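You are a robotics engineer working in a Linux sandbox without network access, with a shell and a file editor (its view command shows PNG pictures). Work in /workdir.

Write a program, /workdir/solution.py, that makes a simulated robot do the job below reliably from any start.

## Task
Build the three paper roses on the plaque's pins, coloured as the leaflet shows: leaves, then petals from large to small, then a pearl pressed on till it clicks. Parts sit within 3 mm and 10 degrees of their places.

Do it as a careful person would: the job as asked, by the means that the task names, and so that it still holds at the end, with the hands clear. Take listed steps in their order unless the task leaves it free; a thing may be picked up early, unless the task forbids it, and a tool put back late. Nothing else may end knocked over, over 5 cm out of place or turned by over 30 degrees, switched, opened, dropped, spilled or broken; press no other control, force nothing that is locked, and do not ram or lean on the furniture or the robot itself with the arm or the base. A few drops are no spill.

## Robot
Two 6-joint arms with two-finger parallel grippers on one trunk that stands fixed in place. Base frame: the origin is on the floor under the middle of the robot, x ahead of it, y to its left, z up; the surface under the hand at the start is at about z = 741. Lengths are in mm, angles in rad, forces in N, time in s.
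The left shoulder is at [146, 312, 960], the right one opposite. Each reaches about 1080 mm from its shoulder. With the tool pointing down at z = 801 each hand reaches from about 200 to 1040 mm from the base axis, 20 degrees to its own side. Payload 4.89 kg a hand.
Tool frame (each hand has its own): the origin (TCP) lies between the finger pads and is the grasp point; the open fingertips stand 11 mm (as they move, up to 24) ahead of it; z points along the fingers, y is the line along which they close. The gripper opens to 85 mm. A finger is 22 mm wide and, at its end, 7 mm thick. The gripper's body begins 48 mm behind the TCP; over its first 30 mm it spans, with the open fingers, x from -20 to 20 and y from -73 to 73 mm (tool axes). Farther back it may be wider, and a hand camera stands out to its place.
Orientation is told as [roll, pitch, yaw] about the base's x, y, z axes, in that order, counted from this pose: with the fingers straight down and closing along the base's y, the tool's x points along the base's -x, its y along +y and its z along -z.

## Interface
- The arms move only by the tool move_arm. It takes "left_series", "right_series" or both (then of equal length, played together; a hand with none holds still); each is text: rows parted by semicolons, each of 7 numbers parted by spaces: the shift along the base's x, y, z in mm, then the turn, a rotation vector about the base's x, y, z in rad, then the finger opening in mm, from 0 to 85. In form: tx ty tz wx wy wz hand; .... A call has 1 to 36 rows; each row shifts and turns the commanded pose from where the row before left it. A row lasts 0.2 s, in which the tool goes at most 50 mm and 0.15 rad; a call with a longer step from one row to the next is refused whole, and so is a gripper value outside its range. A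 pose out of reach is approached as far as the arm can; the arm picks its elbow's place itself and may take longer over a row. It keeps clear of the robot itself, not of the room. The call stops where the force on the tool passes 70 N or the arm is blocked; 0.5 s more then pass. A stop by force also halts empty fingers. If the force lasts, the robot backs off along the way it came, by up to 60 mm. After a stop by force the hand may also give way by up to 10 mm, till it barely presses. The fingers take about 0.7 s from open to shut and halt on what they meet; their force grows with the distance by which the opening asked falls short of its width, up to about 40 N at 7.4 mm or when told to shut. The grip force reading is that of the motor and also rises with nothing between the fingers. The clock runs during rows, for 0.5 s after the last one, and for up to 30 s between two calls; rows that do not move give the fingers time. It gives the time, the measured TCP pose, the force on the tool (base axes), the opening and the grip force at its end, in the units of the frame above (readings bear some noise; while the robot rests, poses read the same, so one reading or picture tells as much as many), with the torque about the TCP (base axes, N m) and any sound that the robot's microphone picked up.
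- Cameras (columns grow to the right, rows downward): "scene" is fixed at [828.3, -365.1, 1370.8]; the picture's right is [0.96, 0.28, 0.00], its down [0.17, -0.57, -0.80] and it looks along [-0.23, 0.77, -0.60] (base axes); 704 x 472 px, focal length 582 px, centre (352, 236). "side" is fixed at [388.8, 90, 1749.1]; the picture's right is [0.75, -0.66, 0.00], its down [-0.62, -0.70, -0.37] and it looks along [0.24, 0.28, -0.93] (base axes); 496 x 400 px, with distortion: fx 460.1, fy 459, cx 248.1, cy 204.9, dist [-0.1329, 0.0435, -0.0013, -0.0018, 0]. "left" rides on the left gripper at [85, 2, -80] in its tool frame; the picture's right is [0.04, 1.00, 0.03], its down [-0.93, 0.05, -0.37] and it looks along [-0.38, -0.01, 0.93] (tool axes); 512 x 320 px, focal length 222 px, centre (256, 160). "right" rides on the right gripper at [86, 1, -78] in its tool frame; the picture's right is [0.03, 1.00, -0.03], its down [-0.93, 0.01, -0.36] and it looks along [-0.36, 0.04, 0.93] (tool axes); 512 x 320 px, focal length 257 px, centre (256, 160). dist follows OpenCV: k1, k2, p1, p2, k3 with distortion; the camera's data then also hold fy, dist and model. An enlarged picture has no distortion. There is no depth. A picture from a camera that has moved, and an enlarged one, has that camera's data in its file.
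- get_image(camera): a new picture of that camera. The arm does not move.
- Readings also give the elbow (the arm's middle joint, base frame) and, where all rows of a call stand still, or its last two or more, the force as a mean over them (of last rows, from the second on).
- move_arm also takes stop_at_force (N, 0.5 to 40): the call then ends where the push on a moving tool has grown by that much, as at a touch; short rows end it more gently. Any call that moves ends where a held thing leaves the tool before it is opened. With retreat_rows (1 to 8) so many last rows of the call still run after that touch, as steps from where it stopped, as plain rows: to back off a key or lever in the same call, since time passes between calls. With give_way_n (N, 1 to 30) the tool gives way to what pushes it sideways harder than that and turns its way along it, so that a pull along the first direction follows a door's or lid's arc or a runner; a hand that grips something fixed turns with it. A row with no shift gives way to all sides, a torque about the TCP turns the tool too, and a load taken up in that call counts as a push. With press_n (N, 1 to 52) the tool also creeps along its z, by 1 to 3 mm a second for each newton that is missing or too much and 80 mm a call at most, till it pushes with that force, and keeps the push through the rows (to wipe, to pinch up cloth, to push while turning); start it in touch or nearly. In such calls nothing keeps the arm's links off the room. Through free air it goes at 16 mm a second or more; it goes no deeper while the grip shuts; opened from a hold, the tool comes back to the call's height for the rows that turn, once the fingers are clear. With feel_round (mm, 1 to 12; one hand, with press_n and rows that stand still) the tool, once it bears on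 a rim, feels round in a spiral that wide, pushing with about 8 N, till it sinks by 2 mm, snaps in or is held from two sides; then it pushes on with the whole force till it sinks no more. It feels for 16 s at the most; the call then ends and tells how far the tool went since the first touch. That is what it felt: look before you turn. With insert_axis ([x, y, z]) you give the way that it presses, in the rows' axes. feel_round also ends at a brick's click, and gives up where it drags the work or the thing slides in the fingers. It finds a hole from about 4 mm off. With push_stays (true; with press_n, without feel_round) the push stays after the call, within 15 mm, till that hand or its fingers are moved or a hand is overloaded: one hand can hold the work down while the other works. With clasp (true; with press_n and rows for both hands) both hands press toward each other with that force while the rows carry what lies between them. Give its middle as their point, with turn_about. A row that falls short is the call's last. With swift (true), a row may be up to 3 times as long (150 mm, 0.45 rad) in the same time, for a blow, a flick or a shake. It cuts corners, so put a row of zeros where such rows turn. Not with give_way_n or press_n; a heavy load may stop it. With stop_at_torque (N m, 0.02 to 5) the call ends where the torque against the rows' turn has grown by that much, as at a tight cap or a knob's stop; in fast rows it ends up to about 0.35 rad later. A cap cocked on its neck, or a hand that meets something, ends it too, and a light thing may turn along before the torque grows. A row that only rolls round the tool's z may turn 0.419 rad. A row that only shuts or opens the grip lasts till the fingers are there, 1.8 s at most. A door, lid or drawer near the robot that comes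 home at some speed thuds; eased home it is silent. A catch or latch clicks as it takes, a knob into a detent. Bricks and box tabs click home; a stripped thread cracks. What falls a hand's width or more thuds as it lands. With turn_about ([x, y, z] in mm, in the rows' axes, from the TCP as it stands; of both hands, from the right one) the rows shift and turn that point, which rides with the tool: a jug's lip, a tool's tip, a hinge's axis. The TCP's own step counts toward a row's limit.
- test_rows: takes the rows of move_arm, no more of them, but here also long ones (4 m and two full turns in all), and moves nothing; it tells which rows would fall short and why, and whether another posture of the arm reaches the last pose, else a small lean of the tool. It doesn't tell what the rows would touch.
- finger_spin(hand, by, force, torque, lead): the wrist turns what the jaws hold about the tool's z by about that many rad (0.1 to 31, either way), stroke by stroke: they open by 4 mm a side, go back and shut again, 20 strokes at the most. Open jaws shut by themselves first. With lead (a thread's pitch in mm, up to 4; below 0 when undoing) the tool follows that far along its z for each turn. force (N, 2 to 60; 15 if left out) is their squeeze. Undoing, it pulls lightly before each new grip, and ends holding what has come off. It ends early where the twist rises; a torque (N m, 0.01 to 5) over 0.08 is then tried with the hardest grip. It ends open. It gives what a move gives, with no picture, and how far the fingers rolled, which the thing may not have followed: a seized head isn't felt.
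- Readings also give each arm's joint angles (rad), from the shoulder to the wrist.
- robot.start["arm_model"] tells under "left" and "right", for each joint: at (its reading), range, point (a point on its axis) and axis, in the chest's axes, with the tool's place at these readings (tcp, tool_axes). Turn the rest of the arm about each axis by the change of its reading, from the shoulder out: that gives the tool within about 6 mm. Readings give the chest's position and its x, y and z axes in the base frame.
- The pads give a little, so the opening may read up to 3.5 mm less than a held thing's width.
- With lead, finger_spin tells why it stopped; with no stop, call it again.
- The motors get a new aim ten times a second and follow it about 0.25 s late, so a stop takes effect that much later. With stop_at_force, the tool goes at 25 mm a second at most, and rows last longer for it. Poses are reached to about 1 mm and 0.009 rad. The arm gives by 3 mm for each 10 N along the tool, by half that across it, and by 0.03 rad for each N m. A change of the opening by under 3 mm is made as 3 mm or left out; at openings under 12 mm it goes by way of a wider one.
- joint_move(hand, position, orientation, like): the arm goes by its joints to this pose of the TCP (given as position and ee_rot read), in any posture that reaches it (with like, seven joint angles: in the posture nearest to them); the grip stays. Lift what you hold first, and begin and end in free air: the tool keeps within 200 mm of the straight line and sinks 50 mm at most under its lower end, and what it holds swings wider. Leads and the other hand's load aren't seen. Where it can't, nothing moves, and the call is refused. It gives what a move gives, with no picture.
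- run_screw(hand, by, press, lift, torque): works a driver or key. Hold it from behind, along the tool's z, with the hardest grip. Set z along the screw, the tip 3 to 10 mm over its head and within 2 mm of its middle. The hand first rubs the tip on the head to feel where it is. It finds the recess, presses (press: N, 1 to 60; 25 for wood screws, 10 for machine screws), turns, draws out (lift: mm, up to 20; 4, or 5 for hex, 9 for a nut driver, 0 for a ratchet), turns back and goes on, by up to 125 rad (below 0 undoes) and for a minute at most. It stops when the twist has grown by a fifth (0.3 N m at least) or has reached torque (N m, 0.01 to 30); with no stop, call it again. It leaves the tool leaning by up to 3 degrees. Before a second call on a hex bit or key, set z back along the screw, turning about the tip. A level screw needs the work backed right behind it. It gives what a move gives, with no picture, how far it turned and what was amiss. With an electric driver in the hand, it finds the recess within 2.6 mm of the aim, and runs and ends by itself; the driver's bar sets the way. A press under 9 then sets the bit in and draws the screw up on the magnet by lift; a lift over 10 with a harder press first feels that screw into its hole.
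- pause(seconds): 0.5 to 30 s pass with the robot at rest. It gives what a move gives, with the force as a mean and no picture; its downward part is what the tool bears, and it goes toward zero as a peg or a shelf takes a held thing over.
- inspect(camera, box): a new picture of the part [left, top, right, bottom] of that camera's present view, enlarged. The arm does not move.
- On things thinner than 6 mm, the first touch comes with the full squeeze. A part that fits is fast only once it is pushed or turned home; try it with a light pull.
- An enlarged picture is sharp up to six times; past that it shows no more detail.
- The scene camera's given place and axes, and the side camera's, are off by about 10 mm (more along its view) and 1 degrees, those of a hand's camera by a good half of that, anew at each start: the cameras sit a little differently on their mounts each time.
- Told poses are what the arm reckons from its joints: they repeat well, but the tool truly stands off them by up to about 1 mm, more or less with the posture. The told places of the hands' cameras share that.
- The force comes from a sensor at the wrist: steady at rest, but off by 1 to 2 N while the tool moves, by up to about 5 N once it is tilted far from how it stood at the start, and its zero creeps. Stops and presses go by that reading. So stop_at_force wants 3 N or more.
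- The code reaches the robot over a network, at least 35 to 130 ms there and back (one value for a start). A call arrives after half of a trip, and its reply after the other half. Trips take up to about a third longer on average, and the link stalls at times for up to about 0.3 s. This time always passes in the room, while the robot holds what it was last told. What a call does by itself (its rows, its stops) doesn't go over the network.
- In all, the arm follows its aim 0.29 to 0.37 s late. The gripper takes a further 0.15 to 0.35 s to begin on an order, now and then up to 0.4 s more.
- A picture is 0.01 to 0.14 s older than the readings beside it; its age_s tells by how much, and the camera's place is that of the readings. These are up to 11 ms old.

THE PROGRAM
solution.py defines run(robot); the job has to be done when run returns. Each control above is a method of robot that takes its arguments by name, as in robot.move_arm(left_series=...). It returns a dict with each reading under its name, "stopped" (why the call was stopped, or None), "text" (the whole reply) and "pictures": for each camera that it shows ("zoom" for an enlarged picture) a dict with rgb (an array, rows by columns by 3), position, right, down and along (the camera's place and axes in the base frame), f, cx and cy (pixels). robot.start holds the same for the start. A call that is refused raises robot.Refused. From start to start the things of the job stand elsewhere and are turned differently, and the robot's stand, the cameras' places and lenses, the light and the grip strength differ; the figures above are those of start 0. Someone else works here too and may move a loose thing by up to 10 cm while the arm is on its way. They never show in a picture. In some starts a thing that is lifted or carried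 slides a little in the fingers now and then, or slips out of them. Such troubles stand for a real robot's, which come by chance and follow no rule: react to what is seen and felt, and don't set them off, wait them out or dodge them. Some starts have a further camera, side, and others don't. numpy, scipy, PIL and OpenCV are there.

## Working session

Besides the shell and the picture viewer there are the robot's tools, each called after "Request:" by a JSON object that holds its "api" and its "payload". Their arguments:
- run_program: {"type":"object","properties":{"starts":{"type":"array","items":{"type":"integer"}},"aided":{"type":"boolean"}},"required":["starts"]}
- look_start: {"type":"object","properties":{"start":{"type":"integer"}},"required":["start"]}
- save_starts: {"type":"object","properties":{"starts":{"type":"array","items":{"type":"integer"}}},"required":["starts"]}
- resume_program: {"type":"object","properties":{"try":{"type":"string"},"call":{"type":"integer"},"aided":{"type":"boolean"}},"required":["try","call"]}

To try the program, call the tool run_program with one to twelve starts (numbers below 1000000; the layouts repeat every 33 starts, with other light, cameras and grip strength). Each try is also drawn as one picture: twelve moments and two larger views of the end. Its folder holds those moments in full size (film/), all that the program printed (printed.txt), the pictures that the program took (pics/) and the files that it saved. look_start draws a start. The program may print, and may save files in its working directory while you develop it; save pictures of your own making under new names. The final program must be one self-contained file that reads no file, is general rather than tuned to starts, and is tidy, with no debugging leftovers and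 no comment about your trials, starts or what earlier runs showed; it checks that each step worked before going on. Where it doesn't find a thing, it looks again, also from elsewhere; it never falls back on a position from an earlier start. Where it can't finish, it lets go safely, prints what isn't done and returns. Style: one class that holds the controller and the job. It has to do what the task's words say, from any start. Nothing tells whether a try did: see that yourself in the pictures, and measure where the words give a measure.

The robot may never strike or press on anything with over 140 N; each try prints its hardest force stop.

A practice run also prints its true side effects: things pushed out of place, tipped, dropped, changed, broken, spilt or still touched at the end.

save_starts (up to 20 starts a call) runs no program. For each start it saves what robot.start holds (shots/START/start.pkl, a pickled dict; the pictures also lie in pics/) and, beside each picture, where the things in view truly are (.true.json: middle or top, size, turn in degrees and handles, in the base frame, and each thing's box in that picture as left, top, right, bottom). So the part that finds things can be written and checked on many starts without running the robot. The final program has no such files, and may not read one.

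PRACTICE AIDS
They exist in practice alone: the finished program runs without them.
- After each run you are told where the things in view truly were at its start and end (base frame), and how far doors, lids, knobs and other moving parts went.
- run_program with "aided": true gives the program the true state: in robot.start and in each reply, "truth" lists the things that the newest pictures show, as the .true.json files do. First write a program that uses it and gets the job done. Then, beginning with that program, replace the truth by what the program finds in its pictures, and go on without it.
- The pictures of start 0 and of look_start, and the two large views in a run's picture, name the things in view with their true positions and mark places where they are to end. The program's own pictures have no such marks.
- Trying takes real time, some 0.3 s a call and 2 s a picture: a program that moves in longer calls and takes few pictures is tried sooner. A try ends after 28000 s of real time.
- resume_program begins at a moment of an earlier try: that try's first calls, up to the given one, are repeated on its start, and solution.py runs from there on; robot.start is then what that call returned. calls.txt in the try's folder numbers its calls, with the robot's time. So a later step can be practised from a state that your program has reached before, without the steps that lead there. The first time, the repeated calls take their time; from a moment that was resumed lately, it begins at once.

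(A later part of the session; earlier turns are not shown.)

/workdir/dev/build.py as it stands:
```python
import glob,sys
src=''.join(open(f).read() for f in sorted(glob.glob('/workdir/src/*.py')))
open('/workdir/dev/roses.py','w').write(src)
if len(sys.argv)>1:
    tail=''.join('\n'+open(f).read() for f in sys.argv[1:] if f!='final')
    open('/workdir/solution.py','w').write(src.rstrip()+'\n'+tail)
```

```bash
cd /workdir && wc -l src/*.py && python3 dev/build.py final && wc -l solution.py && sed -n 1,400p solution.py
```

```text
   98 src/a_head.py
  184 src/b_geometry.py
  105 src/c_motion.py
  127 src/d_pictures.py
  103 src/e_calib.py
  237 src/e_room.py
  200 src/f_parts.py
  274 src/g_handling.py
  112 src/h_job.py
 1440 total
1440 solution.py
"""Build three paper roses on the plaque's pins with the left arm.

A pose is (x, y, z, heading, lean): the TCP in mm, the compass direction in degrees toward which
the hand's camera stands out, and how many degrees the fingers are swung from straight down toward
that direction. The heading is not wrapped, so it also tells how far the wrist is wound.
"""
from collections import namedtuple
from contextlib import suppress

import cv2
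import numpy as np
from scipy import ndimage
from scipy.optimize import least_squares
from scipy.spatial import ConvexHull, cKDTree
from scipy.spatial.transform import Rotation

UP = np.array([0.0, 0.0, 1.0])
TOOL_DOWN = np.diag([-1.0, 1.0, -1.0])
NOMINAL_TABLE = 741.0
PARKED_RIGHT = np.array([350.0, -450.0, 1100.0])

PLAQUE_SIZE = (225.0, 88.0)
PLAQUE_TOP = 11.6
PIN_TOP = 42.3
PIN_PITCH = 72.6
PIN_OFFSET = 9.4
PIN_RADIUS = 1.8
HEADINGS = range(-20, 420, 10)
# Where the camera looks for the stereo map: ahead of and left of the plaque, distance, slant, heading.
STATIONS = ((270, 60, 470, 35, 30), (250, -170, 470, 35, 25), (150, -330, 420, 15, 20),
            (-60, -280, 410, -14, 180), (-60, -60, 410, -14, 180))

# Parts in the order of building: width to grip and height; the outline's radius, petals, notches and
# their twist; and the step in degrees between the headings at which the pads bear well on it.
Kind = namedtuple("Kind", "width height radius petals notch roundness twist step")
KINDS = {"leaf": Kind(53.0, 9.0, 25.8, 5, 7.3, 1.5, 0.0, 9),
         "large": Kind(48.0, 12.0, 24.0, 6, 2.0, 2.8, -2.4, 12),
         "medium": Kind(37.0, 13.0, 18.3, 5, 1.2, 2.2, -5.0, 36),
         "small": Kind(26.0, 13.0, 12.4, 4, 0.3, 3.2, -12.5, 18),
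         "pearl": Kind(12.6, 13.0, 7.0, 0, 0.0, 0.0, 0.0, 10)}
LAYERS = list(KINDS)
HUB_RADIUS = 6.4
HUB_HEIGHT = 5.85
HOLE_RADIUS = 2.3
PEARL_LENGTH = 18.6
PEARL_PROFILE = ((0.0, 5.65), (10.0, 5.75), (13.7, 6.1), (16.9, 4.7), (18.6, 0.0))
PEARL_CAP = (5.0, 16.9)
PEARL_BEAD = 12.5
PEARL_SLOPE = 3.5
HUES = {"pink": 340, "yellow": 49, "purple": 270, "green": 115}
ROSE_COLOURS = ("pink", "yellow", "purple")

# A grip: the part's width, how much wider the fingers open and how much narrower they shut; how high
# the pads' lowest corner stands over the part's foot; how far the part's middle lies ahead of that
# corner, or else the height at which it meets the pads' middle; whether the fingers feel for the
# ground first; and the leans that work, the best first.
Grip = namedtuple("Grip", "width spare squeeze clear ahead contact feel leans")
LEAF_HUB = Grip(12.8, 4.0, 2.4, 3.0, -1.1, None, True, (40, 45, 50, 55, 32))
CUP_RIM = Grip(None, 10.0, 2.6, 1.5, None, 11.0, False, (35, 30, 40, 45, 50, 55, 25, 15, 5))
PEARL_TIPPING = Grip(12.6, 12.0, 4.6, 0.0, 1.8, None, True, (52, 48, 55, 44))
PEARL_CARRYING = Grip(12.6, 15.0, 4.6, 0.0, None, 6.3, True, (20, 10, 30, 40, 50, 55, 60, 65))
PEARL_UPRIGHT = Grip(12.6, 10.0, 5.6, 5.0, None, PEARL_BEAD, False, (30, 35, 40, 45, 50, 20, 10))


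class Trouble(Exception):
    """A step did not work."""


class NoRoom(Trouble):
    """No pose of the hand fits."""


class RoseBuilder:
    def __init__(self, robot):
        self.robot = robot
        self.reading = robot.start
        self.opening = 85.0
        self.measure_arm()
        self.resync()
        self.table = NOMINAL_TABLE
        self.solids = []
        self.plaque = None
        self.leaflet = None
        self.colours = None
        self.rose_turn = None
        self.white = None
        self.parts = []
        self.tried = []
        self.built = [0, 0, 0]
        self.clicked = [False, False, False]
        self.held = None
        self.random = np.random.default_rng(0)
        self.mount_shift = np.zeros(3)
        self.mount_turn = np.eye(3)
        self.mount = self.in_tool_frame(self.as_view(robot.start["pictures"]["left"]), robot.start)
        self.pins = np.zeros((0, 3))
        self.scale = 1.0

    # ------------------------------------------------------------------ geometry

    @staticmethod
    def level(degrees):
        """Horizontal unit vector(s) of a compass direction."""
        angle = np.radians(degrees)
        return np.stack([np.cos(angle), np.sin(angle), np.zeros_like(angle)], -1)

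    @staticmethod
    def bearing(vector):
        return np.degrees(np.arctan2(vector[..., 1], vector[..., 0]))

    @staticmethod
    def wrap(degrees, period=360.0):
        return (degrees + period / 2) % period - period / 2

    def frame(self, heading, lean):
        """Tool axes, as columns, of one or many poses."""
        ahead = self.level(heading)
        lean = np.radians(lean)[..., None]
        x = ahead * np.cos(lean) + UP * np.sin(lean)
        z = ahead * np.sin(lean) - UP * np.cos(lean)
        return np.stack([x, np.cross(z, x), z], -1)

    def pose_with(self, tool_point, place, heading, lean):
        """The pose that puts a point of the tool frame at a place."""
        return np.array([*(place - self.frame(heading, lean) @ tool_point), heading, lean])

    @staticmethod
    def raised(pose, height):
        return pose + np.array([0, 0, height, 0, 0])

    @staticmethod
    def finger_tip(opening):
        """How far the fingertips stand ahead of the TCP."""
        return float(np.interp(opening, [0, 13, 25, 40, 50, 60, 72, 85],
                               [23.8, 24.0, 23.5, 22.2, 20.7, 18.6, 15.3, 10.8]))

    def low_corner(self, opening, lean):
        """The point between the lowest corners of the finger pads, in the tool frame."""
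        return np.array([-11.0 if lean >= 0 else 11.0, 0, self.finger_tip(opening)])

    def measure_arm(self):
        """Take the link lengths of the left arm from its model."""
        model = self.robot.start["arm_model"]["left"]
        base, shoulder, _, elbow, wrist, knuckle, flange = np.array(model["point"])
        hinge, swivel = np.array(model["axis"])[[1, 5]]
        self.base = base + self.robot.start["chest position"]
        self.upper_arm = np.linalg.norm(np.cross(elbow - shoulder, hinge))
        self.forearm = np.linalg.norm(np.cross(wrist - elbow, hinge))
        self.arm_offset = abs((knuckle - base) @ hinge)
        self.wrist_across = abs((knuckle - wrist) @ hinge)
        self.wrist_along = (flange - knuckle) @ swivel
        self.hand_length = np.linalg.norm(model["tcp"] - knuckle - self.wrist_along * swivel)
        self.roll_limit = np.degrees(model["range"][6][1])

    def arm_shape(self, poses):
        """Points along the arm for each pose, and the slack (about mm) left in reach and wrist."""
        axes = self.frame(poses[:, 3], poses[:, 4])
        centre = poses[:, :3] - self.hand_length * axes[..., 2]
        out = centre - self.base
        span = np.hypot(out[:, 0], out[:, 1])
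        swing = self.bearing(out) + np.degrees(np.arcsin(np.minimum(1, self.arm_offset / span)))
        ahead, right = self.level(swing), self.level(swing - 90)
        swivel = np.cross(right, axes[..., 2])
        spread = np.linalg.norm(swivel, axis=1)
        swivel /= spread[:, None]
        knuckle = centre - self.wrist_along * swivel
        wrist = knuckle - self.wrist_across * right
        far, high = np.sum((wrist - self.base) * ahead, 1), wrist[:, 2] - self.base[2]
        reach = np.hypot(far, high)
        bend = (reach ** 2 + self.upper_arm ** 2 - self.forearm ** 2) / (2 * reach * self.upper_arm)
        rise = (np.arctan2(high, far) + np.arccos(np.clip(bend, -1, 1)))[:, None]
        elbow = self.base + self.upper_arm * (ahead * np.cos(rise) + UP * np.sin(rise))
        roll = np.degrees(np.arccos(np.clip(-np.sum(axes[..., 0] * swivel, 1), -1, 1)))
        roll = np.where(abs(poses[:, 3] - swing - 180) < 180, roll, 180)
        slack = np.min([self.upper_arm + self.forearm - 12 - reach, reach - 260, far - 60,
                        span - 220, 4 * (self.roll_limit - 2 - roll), 200 * (spread - 0.45)], 0)
        links = [np.linspace(elbow, wrist, 6), np.linspace(wrist, knuckle, 3), centre[None]]
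        return np.concatenate(links).swapaxes(0, 1), slack

    def hand_shape(self, opening):
        """Balls (x, y, z, radius) in the tool frame that cover the hand."""
        half, tip = opening / 2, self.finger_tip(opening)
        balls = [(*(self.lens()["place"] + [0, 0, -22]), 29), (50, 0, -115, 22), (-38, 0, -104, 28)]
        balls += [(0, 0, z, 42) for z in (-100, -130, -165, -200)]
        for side in (-1, 1):
            for x in (-11, -4, 4, 11):
                balls += [(x, side * (half + y), tip - back, 0) for y, back in
                          ((0, 0), (7, 0), (13, 6), (0, 12), (13, 14), (0, 24), (14, 24))]
            balls.append((0, side * (half + 8), tip - 44, 19))
            balls += [(0, side * y, z, 22) for y in (15, 42 + opening / 9) for z in (-50, -78)]
        return np.array(balls, float)

    def posts(self, without=None):
        """Upright cylinders (x, y, radius, top) around the loose parts, the pins and the roses."""
        posts = [(*part["place"][:2], max(KINDS[part["kind"]].width, 19) * self.scale / 2 + 2,
                  part["place"][2] + (20 if part["kind"] == "pearl" else 14))
                 for part in self.parts if part is not without]
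        for pin, count in zip(self.pins, self.built):
            posts.append((*pin[:2], 3, pin[2]))
            for layer, kind in enumerate(list(KINDS.values())[:count]):
                posts.append((*pin[:2], kind.width * self.scale / 2 + 1,
                              self.seat(layer) + (kind.height if kind.petals else PEARL_LENGTH + 2)))
        return np.array(posts).reshape(-1, 4)

    def seat(self, layer):
        """Height at which the foot of a rose's layer rests."""
        return self.table + self.scale * (PLAQUE_TOP + layer * HUB_HEIGHT)

    def clearance(self, poses, opening, load=None, posts=None):
        """Room (mm) that each pose leaves; below zero it collides or cannot be reached."""
        poses = np.atleast_2d(poses)
        posts = self.posts() if posts is None else posts
        hand = self.hand_shape(opening)
        if load is not None:
            hand = np.vstack([hand, load])
        arm, room = self.arm_shape(poses)
        near = poses[:, None, :3] + hand[:, :3] @ self.frame(poses[:, 3], poses[:, 4]).swapaxes(1, 2)
        radius = hand[:, 3]
        bulky = radius > 0
        room = np.minimum(room, (near[:, bulky, 2] - radius[bulky] - self.table).min(1))
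        if len(posts):
            aside = np.linalg.norm(near[:, :, None, :2] - posts[:, :2], axis=-1) - posts[:, 2]
            above = near[:, :, None, 2] - posts[:, 3]
            room = np.minimum(room, (np.maximum(aside, above).min(2) - radius).min(1))
        if self.plaque:
            aside = self.plaque_distance(near, with_blocks=True) - 2
            room = np.minimum(room, (np.maximum(aside, near[..., 2] - self.seat(0)) - radius).min(1))
        points = np.concatenate([near, arm], 1)
        radius = np.concatenate([radius, np.full(arm.shape[1], 66.0)])
        for faces in self.solids:
            outside = (points @ faces[:, :3].T + faces[:, 3]).max(2)
            room = np.minimum(room, (outside - radius).min(1))
        return room

    @staticmethod
    def in_steps(corners, step):
        """Poses along straight legs, at most one row apart."""
        poses = [corners[0]]
        for a, b in zip(corners, corners[1:]):
            count = max(np.linalg.norm(b[:3] - a[:3]) / step, np.hypot(*(b[3:] - a[3:])) / 7.5)
            poses.extend(np.linspace(a, b, int(np.ceil(count)) + 1)[1:])
        return np.array(poses)

    def detour(self, start, goal):
        """Corners of a random way up, over and down; it draws the hand in, where it turns freely."""
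        wide = self.random.uniform(0.1, 1)
        inward = (self.base - (start + goal)[:3] / 2)[:2] * self.random.uniform(0, 0.55)
        aside = np.r_[wide * (inward + 110 * self.random.normal(size=2)), 0, 0, 0]
        top = max(start[2], goal[2]) + self.random.uniform(0, 220) * wide
        lifted = [self.raised(end, self.random.uniform(-0.3, 1.3, 1).clip(0, 1)[0] * (top - end[2]))
                  for end in (start, goal)]
        middle = []
        for share, turned in np.sort(self.random.uniform(-0.7, 1.7, (2, 2)).clip(0, 1), 0):
            corner = start + (goal - start) * [share, share, 0, turned, share] + aside
            corner[2] = top
            corner[4] *= 1 - wide * self.random.integers(2)
            middle.append(corner)
        return [start, lifted[0], *middle, lifted[1], goal]

    def route(self, goal, opening, load=None):
        """Corners of a free way from here to the goal."""
        start = self.pose
        ends = self.clearance(np.array([start, goal]), opening, load)

        def free(corners):
            poses = self.in_steps(corners, 15)
            gone = np.r_[0, np.cumsum(np.linalg.norm(np.diff(poses, axis=0), axis=1))]
            needed = np.minimum(ends[0] - 1 + gone / 20, ends[1] - 1 + (gone[-1] - gone) / 20).clip(None, 6)
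            return all(np.all(self.clearance(poses[::every], opening, load) >= needed[::every])
                       for every in (6, 1))

        def length(corners):
            return np.linalg.norm(np.diff(corners, axis=0) * [1, 1, 2, 1, 4], axis=1).sum()

        if free([start, goal]):
            return [start, goal]
        for _ in range(5):
            for corners in sorted((self.detour(start, goal) for _ in range(400)), key=length):
                if self.clearance(np.array(corners[2:4]), opening, load).min() > 0 and free(corners):
                    return corners
        raise Trouble("no free way for the arm")

    # ------------------------------------------------------------------ motion

    @staticmethod
    def tool_of(reading):
        return (np.array(reading["left_position"], float),
                Rotation.from_euler("xyz", reading["left_ee_rot"]).as_matrix() @ TOOL_DOWN)

    @property
    def position(self):
        return self.tool_of(self.reading)[0]

    @property
    def axes(self):
        return self.tool_of(self.reading)[1]

    def resync(self):
        """Take the measured pose as the commanded one."""
        joints = self.reading["left_joint angles"]
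        wound = 180 + np.degrees(joints[6] - joints[0])
        heading = wound + self.wrap(self.bearing(self.axes[:, 1]) + 90 - wound)
        lean = np.degrees(np.arctan2(self.axes[2, 0], -self.axes[2, 2]))
        self.pose = np.array([*self.position, heading, lean])
        self.aimed_axes = self.axes

    def follow(self, corners, step=45.0, rest=0, **options):
        """Run through poses; returns why the arm stopped early, or None."""
        poses = list(self.in_steps([self.pose, *corners], step)[1:]) + [corners[-1]] * rest
        while poses:
            rows = []
            for pose in poses[:36]:
                axes = self.frame(pose[3], pose[4])
                turn = Rotation.from_matrix(axes @ self.aimed_axes.T).as_rotvec()
                turn /= max(1, np.linalg.norm(turn) / 0.148)
                rows.append(" ".join(f"{v:.6f}" for v in (*(pose - self.pose)[:3], *turn, self.opening)))
                self.pose = pose
                self.aimed_axes = Rotation.from_rotvec(turn).as_matrix() @ self.aimed_axes
            poses = poses[36:]
            self.reading = self.robot.move_arm(left_series=";".join(rows), **options)
            if "snap" in self.reading["text"] and len(self.pins):
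                self.clicked[np.linalg.norm(self.pins - self.position, axis=1).argmin()] = True
            if self.reading["stopped"]:
                self.resync()
                return self.reading["stopped"]
        return None

    def set_fingers(self, opening):
        self.opening = float(opening)
        self.follow([self.pose], rest=2)
        return self.reading["left_opening"]

    def travel(self, goal, load=None, step=45.0):
        """Go to a pose by a free way."""
        for _ in range(4):
            stop = self.follow(self.route(goal, self.gap(), load)[1:], step, rest=1)
            if load is not None:
                self.check_grip()
            if not stop and np.linalg.norm(self.position - goal[:3]) < 6:
                return
            if not stop:
                self.resync()
            elif "held thing" not in stop:
                break
        raise Trouble(stop or "the arm did not arrive")

    def gap(self):
        return max(self.opening, self.reading["left_opening"])

    def check_grip(self):
        if self.reading["left_gripper_force"] < 2.5:
            self.held = None
            raise Trouble("the part is not in the fingers")

    def where(self, tool_point):
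        return self.position + self.axes @ tool_point

    def settle(self, tool_point, place, tolerance):
        """Bring a point of the tool closely to a place; slight turns shift the joints' coarse steps."""
        turn = self.pose[3:]
        for attempt in range(10):
            error = place - self.where(tool_point)
            if np.linalg.norm(error * [1, 1, 0.4]) < tolerance * (1 + attempt / 10):
                return
            error *= 1 if np.linalg.norm(error) > 1 else 0.7
            self.follow([np.r_[self.pose[:3] + error, turn + self.random.uniform(-0.3, 0.3, 2)]], 12, rest=1)

    def lower(self, tool_point, height, force=3.5, step=2.0):
        """Sink until a point of the tool is at a height; tells whether a touch came first."""
        for _ in range(3):
            way = height - self.where(tool_point)[2]
            stop = self.follow([self.raised(self.pose, way)], step, stop_at_force=force) if way < 0 else None
            if not stop or "held thing" not in stop:
                return bool(stop)
        return False

    def rise(self, height, step=15.0):
        goal = self.raised(self.pose, height)
        if self.follow([goal], step):
            self.follow([goal], step)

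    def park_right_arm(self):
        shift = PARKED_RIGHT - self.reading["right_position"]
        count = int(np.linalg.norm(shift) / 45) + 1
        row = "{:.3f} {:.3f} {:.3f} 0 0 0 85".format(*shift / count)
        self.reading = self.robot.move_arm(right_series=";".join([row] * count))

    # ------------------------------------------------------------------ pictures

    def as_view(self, picture, reading=None):
        """A picture with its camera's data; with the hand's reading, these are calibrated."""
        view = {"rgb": np.asarray(picture["rgb"], np.float32), "edges": {}, "f": float(picture["f"]),
                "place": np.array(picture["position"], float),
                "axes": np.array([picture["right"], picture["down"], picture["along"]], float).T,
                "centre": np.array([picture["cx"], picture["cy"]]) - 0.5}
        return view if reading is None else self.corrected(view, reading)

    def corrected(self, view, reading):
        _, axes = self.tool_of(reading)
        return {**view, "place": view["place"] + axes @ self.mount_shift,
```

```bash
cd /workdir && sed -n 400,860p solution.py
```

```text
        return {**view, "place": view["place"] + axes @ self.mount_shift,
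                "axes": axes @ self.mount_turn @ axes.T @ view["axes"]}

    def in_tool_frame(self, view, reading):
        position, axes = self.tool_of(reading)
        return {**view, "place": (view["place"] - position) @ axes, "axes": axes.T @ view["axes"]}

    def lens(self):
        """The hand's camera in the tool frame."""
        return {**self.mount, "place": self.mount["place"] + self.mount_shift,
                "axes": self.mount_turn @ self.mount["axes"]}

    def look(self, camera="left"):
        picture = self.robot.get_image(camera=camera)["pictures"][camera]
        return self.as_view(picture, self.reading if camera == "left" else None)

    def enlarge(self, centre, radius):
        """An enlarged picture, from the hand, of a ball in the room."""
        lens = self.lens()
        local = (centre - self.position) @ self.axes
        size = np.array(lens["rgb"].shape[1::-1])
        depth = max(20.0, (local - lens["place"]) @ lens["axes"][:, 2])
        box = np.round(size * np.clip(2 * radius * lens["f"] / depth / size[1], 1 / 6, 1))
        corner = np.clip(np.round(self.project(lens, local) - box / 2), 0, size - box)
        reply = self.robot.inspect(camera="left", box=[int(v) for v in (*corner, *(corner + box))])
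        return reply["pictures"]["zoom"]

    def zoom(self, centre, radius):
        return self.as_view(self.enlarge(centre, radius), self.reading)

    def go_to_see(self, target, distance, off_axis=14.0, slant=0.0, heading=None):
        """Bring the camera over a target, which then shows off_axis degrees from the tool's z."""
        heading = self.pose[3] if heading is None else heading
        angle = np.radians(off_axis)
        point = self.lens()["place"] + distance * np.array([-np.sin(angle), 0, np.cos(angle)])
        poses = np.array([self.pose_with(point, target, turn, off_axis + slant + extra)
                          for turn in HEADINGS for extra in range(-30, 41, 5)])
        cost = abs(poses[:, 4] - off_axis - slant) + abs(poses[:, 3] - heading) / 10
        cost[self.clearance(poses, self.opening) < 10] = np.inf
        if np.isinf(cost.min()):
            raise Trouble("no pose from which to look")
        self.travel(poses[cost.argmin()])

    @staticmethod
    def project(view, points):
        local = (points - view["place"]) @ view["axes"]
        return view["centre"] + view["f"] * local[..., :2] / np.maximum(local[..., 2:], 1e-3)

    @staticmethod
    def ray(view, pixels):
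        flat = (np.asarray(pixels, float) - view["centre"]) / view["f"]
        return np.concatenate([flat, np.ones_like(flat[..., :1])], -1) @ view["axes"].T

    def on_level(self, view, pixels, height):
        ray = self.ray(view, pixels)
        return view["place"] + ray * (height - view["place"][2]) / ray[..., 2:]

    def sample(self, view, points):
        """Colours seen at a 2-D array of points, and which of the points are in the picture."""
        pixels = self.project(view, points).astype(np.float32)
        limit = np.array(view["rgb"].shape[1::-1]) - 1
        colours = cv2.remap(view["rgb"], pixels, None, cv2.INTER_LINEAR, borderMode=cv2.BORDER_REPLICATE)
        return colours, np.all((pixels >= 0) & (pixels <= limit), -1)

    @staticmethod
    def grid(centre, half, step, across=(1.0, 0, 0), down=(0, -1.0, 0)):
        """A square array of points in a plane."""
        ticks = np.arange(-round(half / step), round(half / step) + 1) * step
        return centre + ticks[None, :, None] * np.array(across) + ticks[:, None, None] * np.array(down)

    @staticmethod
    def edges(rgb, blur):
        """Complex picture: about 1 in size on sharp edges, its angle twice that of their normal."""
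        smooth = cv2.GaussianBlur(np.sqrt(rgb + 6), (0, 0), blur)
        slope = np.gradient(smooth, axis=1) + 1j * np.gradient(smooth, axis=0)
        power = (abs(slope) ** 2).sum(2)
        floor = 2 * np.median(power) + (0.04 / blur) ** 2
        return (slope ** 2).sum(2) / (cv2.GaussianBlur(power, (0, 0), 2.5 * blur) + floor) / 3

    @staticmethod
    def outline_scores(edges, lines):
        """How well polylines (pixels from their anchor) lie on edges, with the anchor at each pixel."""
        points = np.concatenate(lines)
        tangent = np.concatenate([np.gradient(line, axis=0) for line in lines]) @ [1, 1j]
        weight = -(tangent / abs(tangent)) ** 2 / len(points)
        half = int(abs(points).max()) + 2
        kernel = np.zeros((2 * half + 1, 2 * half + 1), np.complex64)
        for corner in ((0, 0), (0, 1), (1, 0), (1, 1)):
            cell = np.floor(points).astype(int) + corner
            np.add.at(kernel, (cell[:, 1] + half, cell[:, 0] + half),
                      weight * np.prod(1 - abs(points - cell), 1))
        return sum(cv2.filter2D(part(edges).astype(np.float32), -1, part(kernel),
                                borderType=cv2.BORDER_CONSTANT) for part in (np.real, np.imag))

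    def match(self, view, anchor, shape, reach, blur=1.0):
        """Slide a shape (polylines, mm from the anchor) over a picture, by at most reach mm.

        Returns the best score and the pixel at which the anchor then lies.
        """
        if blur not in view["edges"]:
            view["edges"][blur] = self.edges(view["rgb"], blur)
        middle = self.project(view, anchor)
        lines = [self.project(view, anchor + line) - middle for line in shape]
        scores = self.outline_scores(view["edges"][blur], lines)
        rows, columns = np.indices(scores.shape)
        limit = reach * view["f"] / ((anchor - view["place"]) @ view["axes"][:, 2])
        allowed = np.where(np.hypot(columns - middle[0], rows - middle[1]) <= limit, scores, -1)
        row, column = np.unravel_index(allowed.argmax(), scores.shape)
        around = cv2.getRectSubPix(scores, (3, 3), (float(column), float(row)))
        finer = [(a - c) / min(2 * (a - 2 * b + c), -1e-6) for a, b, c in (around[1], around[:, 1])]
        return allowed[row, column], np.array([column, row]) + np.clip(finer, -0.5, 0.5)

    def circle(self, radius, height=0.0):
        return radius * self.level(np.linspace(0, 360, 72, endpoint=False)) + height * UP

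    # ------------------------------------------------------------------ calibration

    def sight_fingers(self, shots, reach):
        """Where the corners of the finger pads show: (view in the tool frame, corner, pixel)."""
        sightings = []
        for picture, reading, side in shots:
            view = self.in_tool_frame(self.as_view(picture, reading), reading)
            opening = reading["left_opening"]
            corner = np.array([9.1, side * opening / 2, self.finger_tip(opening)])
            knots = np.array([[2, side * 6.8, -5], [0, side * 6.8, 0], [0, 0, 0], [-18, 0, 0]])
            shape = [np.linspace(a, b, 22)[2:-2] for a, b in zip(knots, knots[1:])]
            score, pixel = self.match(view, corner, shape, reach, 1.0 + reach / 12)
            if score > 0.4:
                sightings.append((self.as_view(picture), reading, corner, pixel))
        return sightings

    def pin_shape(self, view, tip, length=20.0):
        away = tip - view["place"]
        side = PIN_RADIUS * self.level(self.bearing(away) + 90)
        count = int(min(5 * length * np.hypot(*away[:2]) / -away[2], 30))
        shape = [self.circle(PIN_RADIUS, -2.5), self.circle(0.72)[::3]]
        if count > 3:
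            shape += [np.linspace(edge - 2.5 * UP, edge - length * UP, count) for edge in (side, -side)]
        return [self.scale * line for line in shape]

    def adjust(self, sightings, height=None):
        """Fit the hand camera's mount, and the tips of the pins, to sightings and a felt height."""
        def misfit(values):
            self.mount_shift = values[:3]
            self.mount_turn = Rotation.from_rotvec(values[3:6]).as_matrix()
            self.pins = values[6:].reshape(-1, 3)
            errors = [values[:3] / 10, values[3:6] / 0.01, (values - guess)[6:] / 100]
            if height is not None:
                errors.append((self.pins[:, 2] - height) / 0.15)
            for raw, reading, what, pixel in sightings:
                position, axes = self.tool_of(reading)
                view = self.corrected(raw, reading)
                point = self.pins[what] if np.isscalar(what) else position + axes @ what
                size = np.linalg.norm(point - view["place"]) / view["f"]
                errors.append((self.project(view, point) - pixel) * size / 0.25)
            return np.concatenate(errors)

        guess = np.r_[self.mount_shift, Rotation.from_matrix(self.mount_turn).as_rotvec(), self.pins.ravel()]
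        return np.median(abs(misfit(least_squares(misfit, guess, loss="soft_l1").x)[len(guess):]))

    def calibrate_on_fingers(self):
        shots = []
        for opening in (70, 30):
            self.set_fingers(opening)
            for side in (-1, 1):
                pad = self.position + self.axes @ [4, side * (opening / 2 + 4), 16]
                shots.append((self.enlarge(pad, 24), self.reading, side))
        for reach in (16, 5):
            fingers = self.sight_fingers(shots, reach)
            if len(fingers) < 3 or self.adjust(fingers) > 2:
                raise Trouble("the fingers do not show clearly in the hand's camera")
        return fingers

    def locate_pins(self, fingers):
        """Sight the pins from three sides, which also completes the camera's calibration."""
        middle, direction = self.plaque
        row = middle + np.outer([1, 0, -1], PIN_PITCH * self.level(direction))
        self.pins = row + (PIN_TOP - PLAQUE_TOP) * UP
        sightings = []
        for heading, slant in ((170, 0), (100, 12), (30, 30)):
            self.go_to_see(self.pins[1], 290, slant=slant, heading=heading)
            for index, tip in enumerate(self.pins):
                picture = self.enlarge(tip, 28)
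                view = self.as_view(picture, self.reading)
                if not slant:
                    points = self.grid(tip, 20, 0.5, self.level(direction), self.level(direction - 90))
                    brass = ndimage.gaussian_laplace(self.sample(view, points)[0] @ [-1, -1, 2], 3)
                    tip = points.reshape(-1, 3)[brass.argmax()]
                for reach in (12, 3):
                    score, pixel = self.match(view, tip, self.pin_shape(view, tip), reach)
                    tip = self.on_level(view, pixel, tip[2])
                if score > 0.25:
                    sightings.append((self.as_view(picture), self.reading, index, pixel))
            misfit = self.adjust(fingers + sightings)
        gaps = np.diff(self.pins, axis=0)
        scale = np.linalg.norm(gaps.mean(0)) / PIN_PITCH
        if len(sightings) < 8 or misfit > 1.5 or abs(scale - 1) > 0.1 or np.ptp(gaps, axis=0).max() > 3:
            raise Trouble("the pins do not show clearly")
        self.scale = scale
        self.pins[:, 2] = self.pins[:, 2].mean()
        self.table = self.pins[0, 2] - PIN_TOP * scale
        return sightings

    def feel_plaque(self, sightings):
        """Touch the plaque lightly, which tells all heights better than pictures do."""
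        middle, direction = self.plaque
        spot = middle + 1.5 * (middle - self.pins[1]) * [1, 1, 0] - PIN_PITCH / 2 * self.level(direction)
        corner = self.low_corner(self.opening, 35)
        self.travel(self.pose_with(corner, spot + 10 * UP, direction, 35))
        if not self.lower(corner, spot[2] - 8, 3, 0.6):
            raise Trouble("the plaque is not felt")
        top = self.where(corner)[2]
        self.rise(50)
        self.adjust(sightings, top + (PIN_TOP - PLAQUE_TOP) * self.scale)
        self.scale = np.linalg.norm(self.pins[0] - self.pins[2]) / (2 * PIN_PITCH)
        self.table = top - PLAQUE_TOP * self.scale
        self.pins[:, 2] = self.table + PIN_TOP * self.scale

    # ------------------------------------------------------------------ the room

    def warmth(self, view, points):
        """How much redder than blue the points look, which shadows hardly change."""
        rgb, seen = self.sample(view, points)
        return (rgb[..., 0] - rgb[..., 2]) / (rgb[..., 0] + rgb[..., 2] + 20), seen

    def find_wall(self, views, inside):
        """The wall on the left begins where the warm colour of the table top ends."""
        best = (0.0, None)
        offsets, along = np.arange(10.0, 500, 2), np.arange(-300.0, 460, 8)
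        origin = np.array([*inside[:2], self.table])
        for direction in np.arange(45.0, 135, 0.5):
            normal, tangent = self.level(direction), self.level(direction - 90)
            points = origin + offsets[:, None, None] * normal + along[None, :, None] * tangent
            votes = 0
            for view in views:
                warmth, seen = self.warmth(view, points)
                votes += (np.clip((warmth[:-4] - warmth[4:]) / 0.15, -1, 1) * seen[4:] * seen[:-4]).sum(1)
            votes = ndimage.gaussian_filter1d(votes, 1)
            if votes.max() > best[0]:
                best = (votes.max(), np.array([[*-normal, normal @ origin + offsets[votes.argmax() + 2]]]))
        if best[0] < 12:
            raise Trouble("the table's edge at the wall does not show")
        return best[1]

    def find_plaque(self, view):
        """The plaque is paler than the table on all sides: (score, (middle, direction of its length))."""
        best = (0.06, None)
        long, short = np.round(np.array(PLAQUE_SIZE) / 4).astype(int)
        for direction in range(56, 125, 2):
            points = self.grid(np.array([720.0, 280.0, self.table + PLAQUE_TOP]), 440, 2,
                               self.level(direction), self.level(direction - 90))
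            warmth, seen = self.warmth(view, points)
            sides = []
            for axis, half, band in ((0, short, (2 * long - 9, 5)), (1, long, (7, 2 * short - 9))):
                strip = cv2.blur(warmth * seen, band)
                sides += [np.roll(strip, way * (half + min(band) // 2 + 1), axis)
                          - np.roll(strip, way * (half - min(band) // 2 - 1), axis) for way in (-1, 1)]
            scores = (np.prod(np.maximum(sides, 0), 0) * np.maximum(np.min(sides, 0), 0)) ** 0.2 * seen
            scores *= cv2.blur(self.sample(view, points)[0][..., 2], (2 * long, 2 * short)) > 70
            if scores.max() > best[0]:
                best = (scores.max(), (points.reshape(-1, 3)[scores.argmax()], direction))
        return best

    def raised_points(self, views):
        """Points on sharp edges above the table, by sweeping level planes through near views."""
        def detail(view):
            root = np.sqrt(view["rgb"] + 6)
            return cv2.GaussianBlur(root, (0, 0), 0.6) - cv2.GaussianBlur(root, (0, 0), 2.5)

        first, others = views[0], [{**view, "rgb": detail(view)} for view in views[1:]]
        own = detail(first)
        pixels = np.indices(own.shape[:2])[::-1].transpose(1, 2, 0)
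        rays = self.ray(first, pixels)
        rays /= np.maximum(-rays[..., 2:], 0.05)
        drops = 1 / np.linspace(0.9 / (first["place"][2] - self.table), 1 / 130, 90)
        costs = []
        for drop in (*drops, 1e6):
            cost = 0
            for view in others:
                seen, inside = self.sample(view, first["place"] + drop * rays)
                energy = cv2.blur((own ** 2 + seen ** 2).sum(2), (5, 5))
                cost += np.where(inside, cv2.blur(((own - seen) ** 2).sum(2), (5, 5)) / (energy + 1e-3), 1)
            costs.append(cost.astype(np.float32) / len(others))
        riding, costs = costs[-1], np.array(costs[:-1])
        best = costs.argmin(0).clip(1, len(drops) - 2)
        before, least, after = (np.take_along_axis(costs, best[None] + k, 0)[0] for k in (-1, 0, 1))
        rival = np.where(abs(np.arange(len(drops))[:, None, None] - best) > 5, costs, 9).min(0)
        finer = best + np.clip((before - after) / (2 * (before + after - 2 * least) + 1e-6), -1, 1)
        points = first["place"] + np.interp(finer, np.arange(len(drops)), drops)[..., None] * rays
        strength = np.linalg.norm(own, axis=2)
        hand = ndimage.binary_dilation((riding < 0.15) & (strength > 0.6), iterations=7)
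        sure = (least < 0.2) & (rival > 0.12 + 2 * least) & (strength > 0.6) & ~hand
        for view in others:
            sure &= self.sample(view, first["place"] + drops[0] * rays)[1]
        return points[sure & (np.hypot(rays[..., 0], rays[..., 1]) < 2.5)]

    def find_leaflet(self, points):
        """The sloped sheet beyond the plaque: middle of its foot, its axes and its width."""
        middle, direction = self.plaque
        ahead, left = self.level(direction - 90), self.level(direction)
        offset = points - middle
        sheet = points[(offset @ ahead > 150) & (abs(offset @ left) < 400) & (offset[:, 2] > 15)]
        if len(sheet) < 500:
            raise Trouble("the leaflet does not show")
        planes = [(np.cross(b - a, c - a), a) for a, b, c in self.random.choice(sheet, (200, 3))]
        on = max((abs((sheet - a) @ normal) < 4 * np.linalg.norm(normal) for normal, a in planes), key=np.sum)
        centre = sheet[on].mean(0)
        normal = np.linalg.svd(sheet[on] - centre, full_matrices=False)[2][2]
        normal *= np.sign(normal[2])
        across = self.level(self.bearing(normal) + 90)
        upward = np.cross(normal, across)
        spread = np.sort((sheet[on] - centre) @ across)
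        runs = np.split(spread[::20], np.flatnonzero(np.diff(spread[::20]) > 25) + 1)
        first, last = max(runs, key=len)[[0, -1]]
        foot = centre + across * (first + last) / 2 + upward * (self.table - centre[2]) / upward[2]
        return foot, across, upward, last - first

    def map_obstacles(self, points):
        """Wrap the leaflet, and whatever else stands tall on the table, in convex solids."""
        def face(normal, point, margin):
            return [*normal, -normal @ point - margin]

        foot, across, upward, width = self.leaflet
        back = np.cross(UP, across)
        sheet = np.array([face(np.cross(across, upward), foot, 6),
                          face(across, foot, width / 2), face(-across, foot, width / 2 - 3)])
        middle, direction = self.plaque
        solids = [sheet, np.array([face(-back, foot, -90)]), np.array([face(self.level(direction), middle, -640)])]
        height = points[:, 2] - self.table
        beside = (points @ sheet[:, :3].T + sheet[:, 3]).max(1) > 20
        tall = points[(height > 30) & beside & (self.plaque_distance(points) > 20)]
        tall = tall[cKDTree(tall).query_ball_point(tall, 8, return_length=True) >= 10]
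        cells = ((tall[:, :2] - middle[:2]) // 5 + 200).astype(int).clip(0, 399)
        taken = np.zeros((400, 400), bool)
        taken[tuple(cells.T)] = True
        groups = ndimage.label(ndimage.distance_transform_edt(~taken) < 5.5)[0][tuple(cells.T)]
        for group in np.unique(groups):
            cloud = tall[groups == group]
            if np.sum(cloud[:, 2] > self.table + 50) >= 100:
                skirt = [cloud * [1, 1, 0] + 10 * self.level(turn) + UP * (self.table + rise)
                         for turn in range(0, 360, 60) for rise in (-50, 10)]
                hull = ConvexHull(np.round(np.vstack([cloud, *skirt]) / 4) * 4)
                solids.append(np.unique(hull.equations.round(4), axis=0) - [0, 0, 0, 3])
        return solids

    def plaque_distance(self, points, with_blocks=False):
        """How far points lie outside the plaque, or also its corner blocks, seen from above."""
        middle, direction = self.plaque
        beyond = abs((points - middle) @ self.level([direction, direction - 90]).T)
        beyond -= self.scale * np.array(PLAQUE_SIZE) / 2
        return np.minimum(beyond.max(-1), abs(beyond + 3).max(-1) - 15 if with_blocks else np.inf)

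    def read_leaflet(self, view):
        """From the plaque's picture from above: the pins' colours, and where the petals point."""
        foot, across, upward, width = self.leaflet
        rgb, seen = self.sample(view, self.grid(foot + upward * width / 3, width / 2 + 10, 0.6, across, -upward))
        paper = cv2.morphologyEx(cv2.blur(rgb, (5, 5)), cv2.MORPH_CLOSE, np.ones((101, 1)))
        tint = (rgb + 3) / (paper + 3)
        for threshold in (0.8, 0.7, 0.88):
            ink = ndimage.binary_fill_holes(ndimage.binary_opening((tint[..., 2] < threshold) & seen, np.ones((5, 5))))
            for x, y, wide, high, area in cv2.connectedComponentsWithStats(ink.astype(np.uint8))[2][1:]:
                if not (100 < wide < 250 and 2.2 < wide / high < 2.9 and area > 0.85 * wide * high):
                    continue
                panel = tint[y:y + high, x:x + wide]
                rows, columns = np.indices((high, wide))
                ground = np.median(panel.reshape(-1, 3), 0)
                row = np.average(rows, weights=np.linalg.norm(np.minimum(panel - ground, 0), axis=2) ** 2)
                radii = [np.hypot(columns - wide * (0.5 + k * PIN_PITCH / PLAQUE_SIZE[0]), rows - row) / wide
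                         for k in (-1, 0, 1)]
                colours = [self.colour_name(np.median(panel[(r > 0.035) & (r < 0.09)], 0)) for r in radii]
                if sorted(colours) == sorted(ROSE_COLOURS):
                    middle, direction = self.plaque
                    pins_far = (self.pins[1] - middle) @ self.level(direction - 90) > 0
                    same_way = pins_far == (row < high / 2)
                    return (colours, direction - 180) if same_way else (colours[::-1], direction)
        raise Trouble("the leaflet's view from above cannot be read")

    def near_plaque(self, ahead, left):
        """A point of the table, told from the plaque's middle."""
        middle, direction = self.plaque
        return np.array([*middle[:2], self.table]) + [ahead, left] @ self.level([direction - 90, direction])

    def stereo_views(self):
        """Pictures from here and from two places close by."""
        views, here = [self.look()], self.pose
        for turns in ((0, 180), (90, 270)):
            poses = np.array([here + np.r_[40 * self.level(turn), 0, 0] for turn in turns])
            self.travel(poses[self.clearance(poses, self.opening).argmax()])
            views.append(self.look())
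        return views

    def insist(self, step, times):
        """Repeat a step, which is told the number of the attempt, until it works."""
        for attempt in range(times):
            try:
                return step(attempt)
            except Trouble as trouble:
                if attempt == times - 1:
                    raise
                print(f"again: {trouble}")

    def locate_wall(self, attempt):
        view = self.look(("left", "right", "scene")[attempt])
        self.solids = [self.find_wall([view], self.position)]

    def locate_plaque(self, attempt):
        """Find the plaque from afar, then from above, and calibrate the hand's camera on the way."""
        self.plaque, self.pins = None, np.zeros((0, 3))
        finds = sorted((self.find_plaque(self.look(camera)) for camera in ("left", "scene")), key=lambda f: -f[0])
        guess = finds[attempt % 2][1]
        target = np.array([550.0 + 80 * attempt, 0, self.table]) if guess is None else guess[0]
        wall = self.solids[0][0]
        if guess is None:
            target -= wall[:3] * (wall @ [*target, 1] - 330)
        self.go_to_see(target, 400, slant=-14, heading=180 - 30 * attempt)
        fingers = self.calibrate_on_fingers()
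        self.set_fingers(14)
        self.plaque = self.find_plaque(self.zoom(target, 220))[1]
        if self.plaque is None:
            raise Trouble("the plaque does not show")
        pins = self.locate_pins(fingers)
        view = self.zoom(self.plaque[0], 150)
        middle, _ = self.find_plaque(view)[1] or self.plaque
        direction = self.bearing(self.pins[0] - self.pins[2])
        ahead = self.level(direction - 90)
        middle = self.pins[1] - ahead * np.sign((self.pins[1] - middle) @ ahead) * PIN_OFFSET * self.scale
        self.plaque = (np.array([*middle[:2], self.seat(0)]), direction)
        self.white = self.ring_colour(view, self.plaque[0], (15, 35))
        self.feel_plaque(fingers + pins)

    def map_room(self, attempt):
        stations = []
        for ahead, left, distance, slant, heading in STATIONS:
            self.go_to_see(self.near_plaque(ahead + 30 * attempt, left), distance, slant=slant, heading=heading)
            stations.append(self.stereo_views())
        points = np.vstack([self.raised_points(views) for views in stations])
        self.leaflet = self.find_leaflet(points)
        wall = self.find_wall([views[0] for views in stations], self.plaque[0])
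        self.solids = [wall, *self.map_obstacles(points)]

    def learn_colours(self, attempt):
        foot, across, upward, width = self.leaflet
        sideways, up = ((0.3, 0.17), (0.3, 0.2), (0, 0.2), (-0.3, 0.2), (0.25, 0.5), (-0.25, 0.5))[attempt]
        panel = foot + width * (sideways * across + up * upward)
        self.go_to_see(panel, 380, slant=45 if attempt else 35, heading=20)
        self.colours, self.rose_turn = self.read_leaflet(self.zoom(panel, 0.2 * width))

    def survey(self):
        self.park_right_arm()
        self.insist(self.locate_wall, 3)
        self.insist(self.locate_plaque, 4)
        self.insist(self.map_room, 2)
        self.insist(self.learn_colours, 6)
        self.search()

    # ------------------------------------------------------------------ finding parts

    @staticmethod
    def colour_name(tint):
        """Name of a colour given as shares of white."""
        hue, saturation, _ = cv2.cvtColor(np.float32([[tint]]), cv2.COLOR_RGB2HSV)[0, 0]
```

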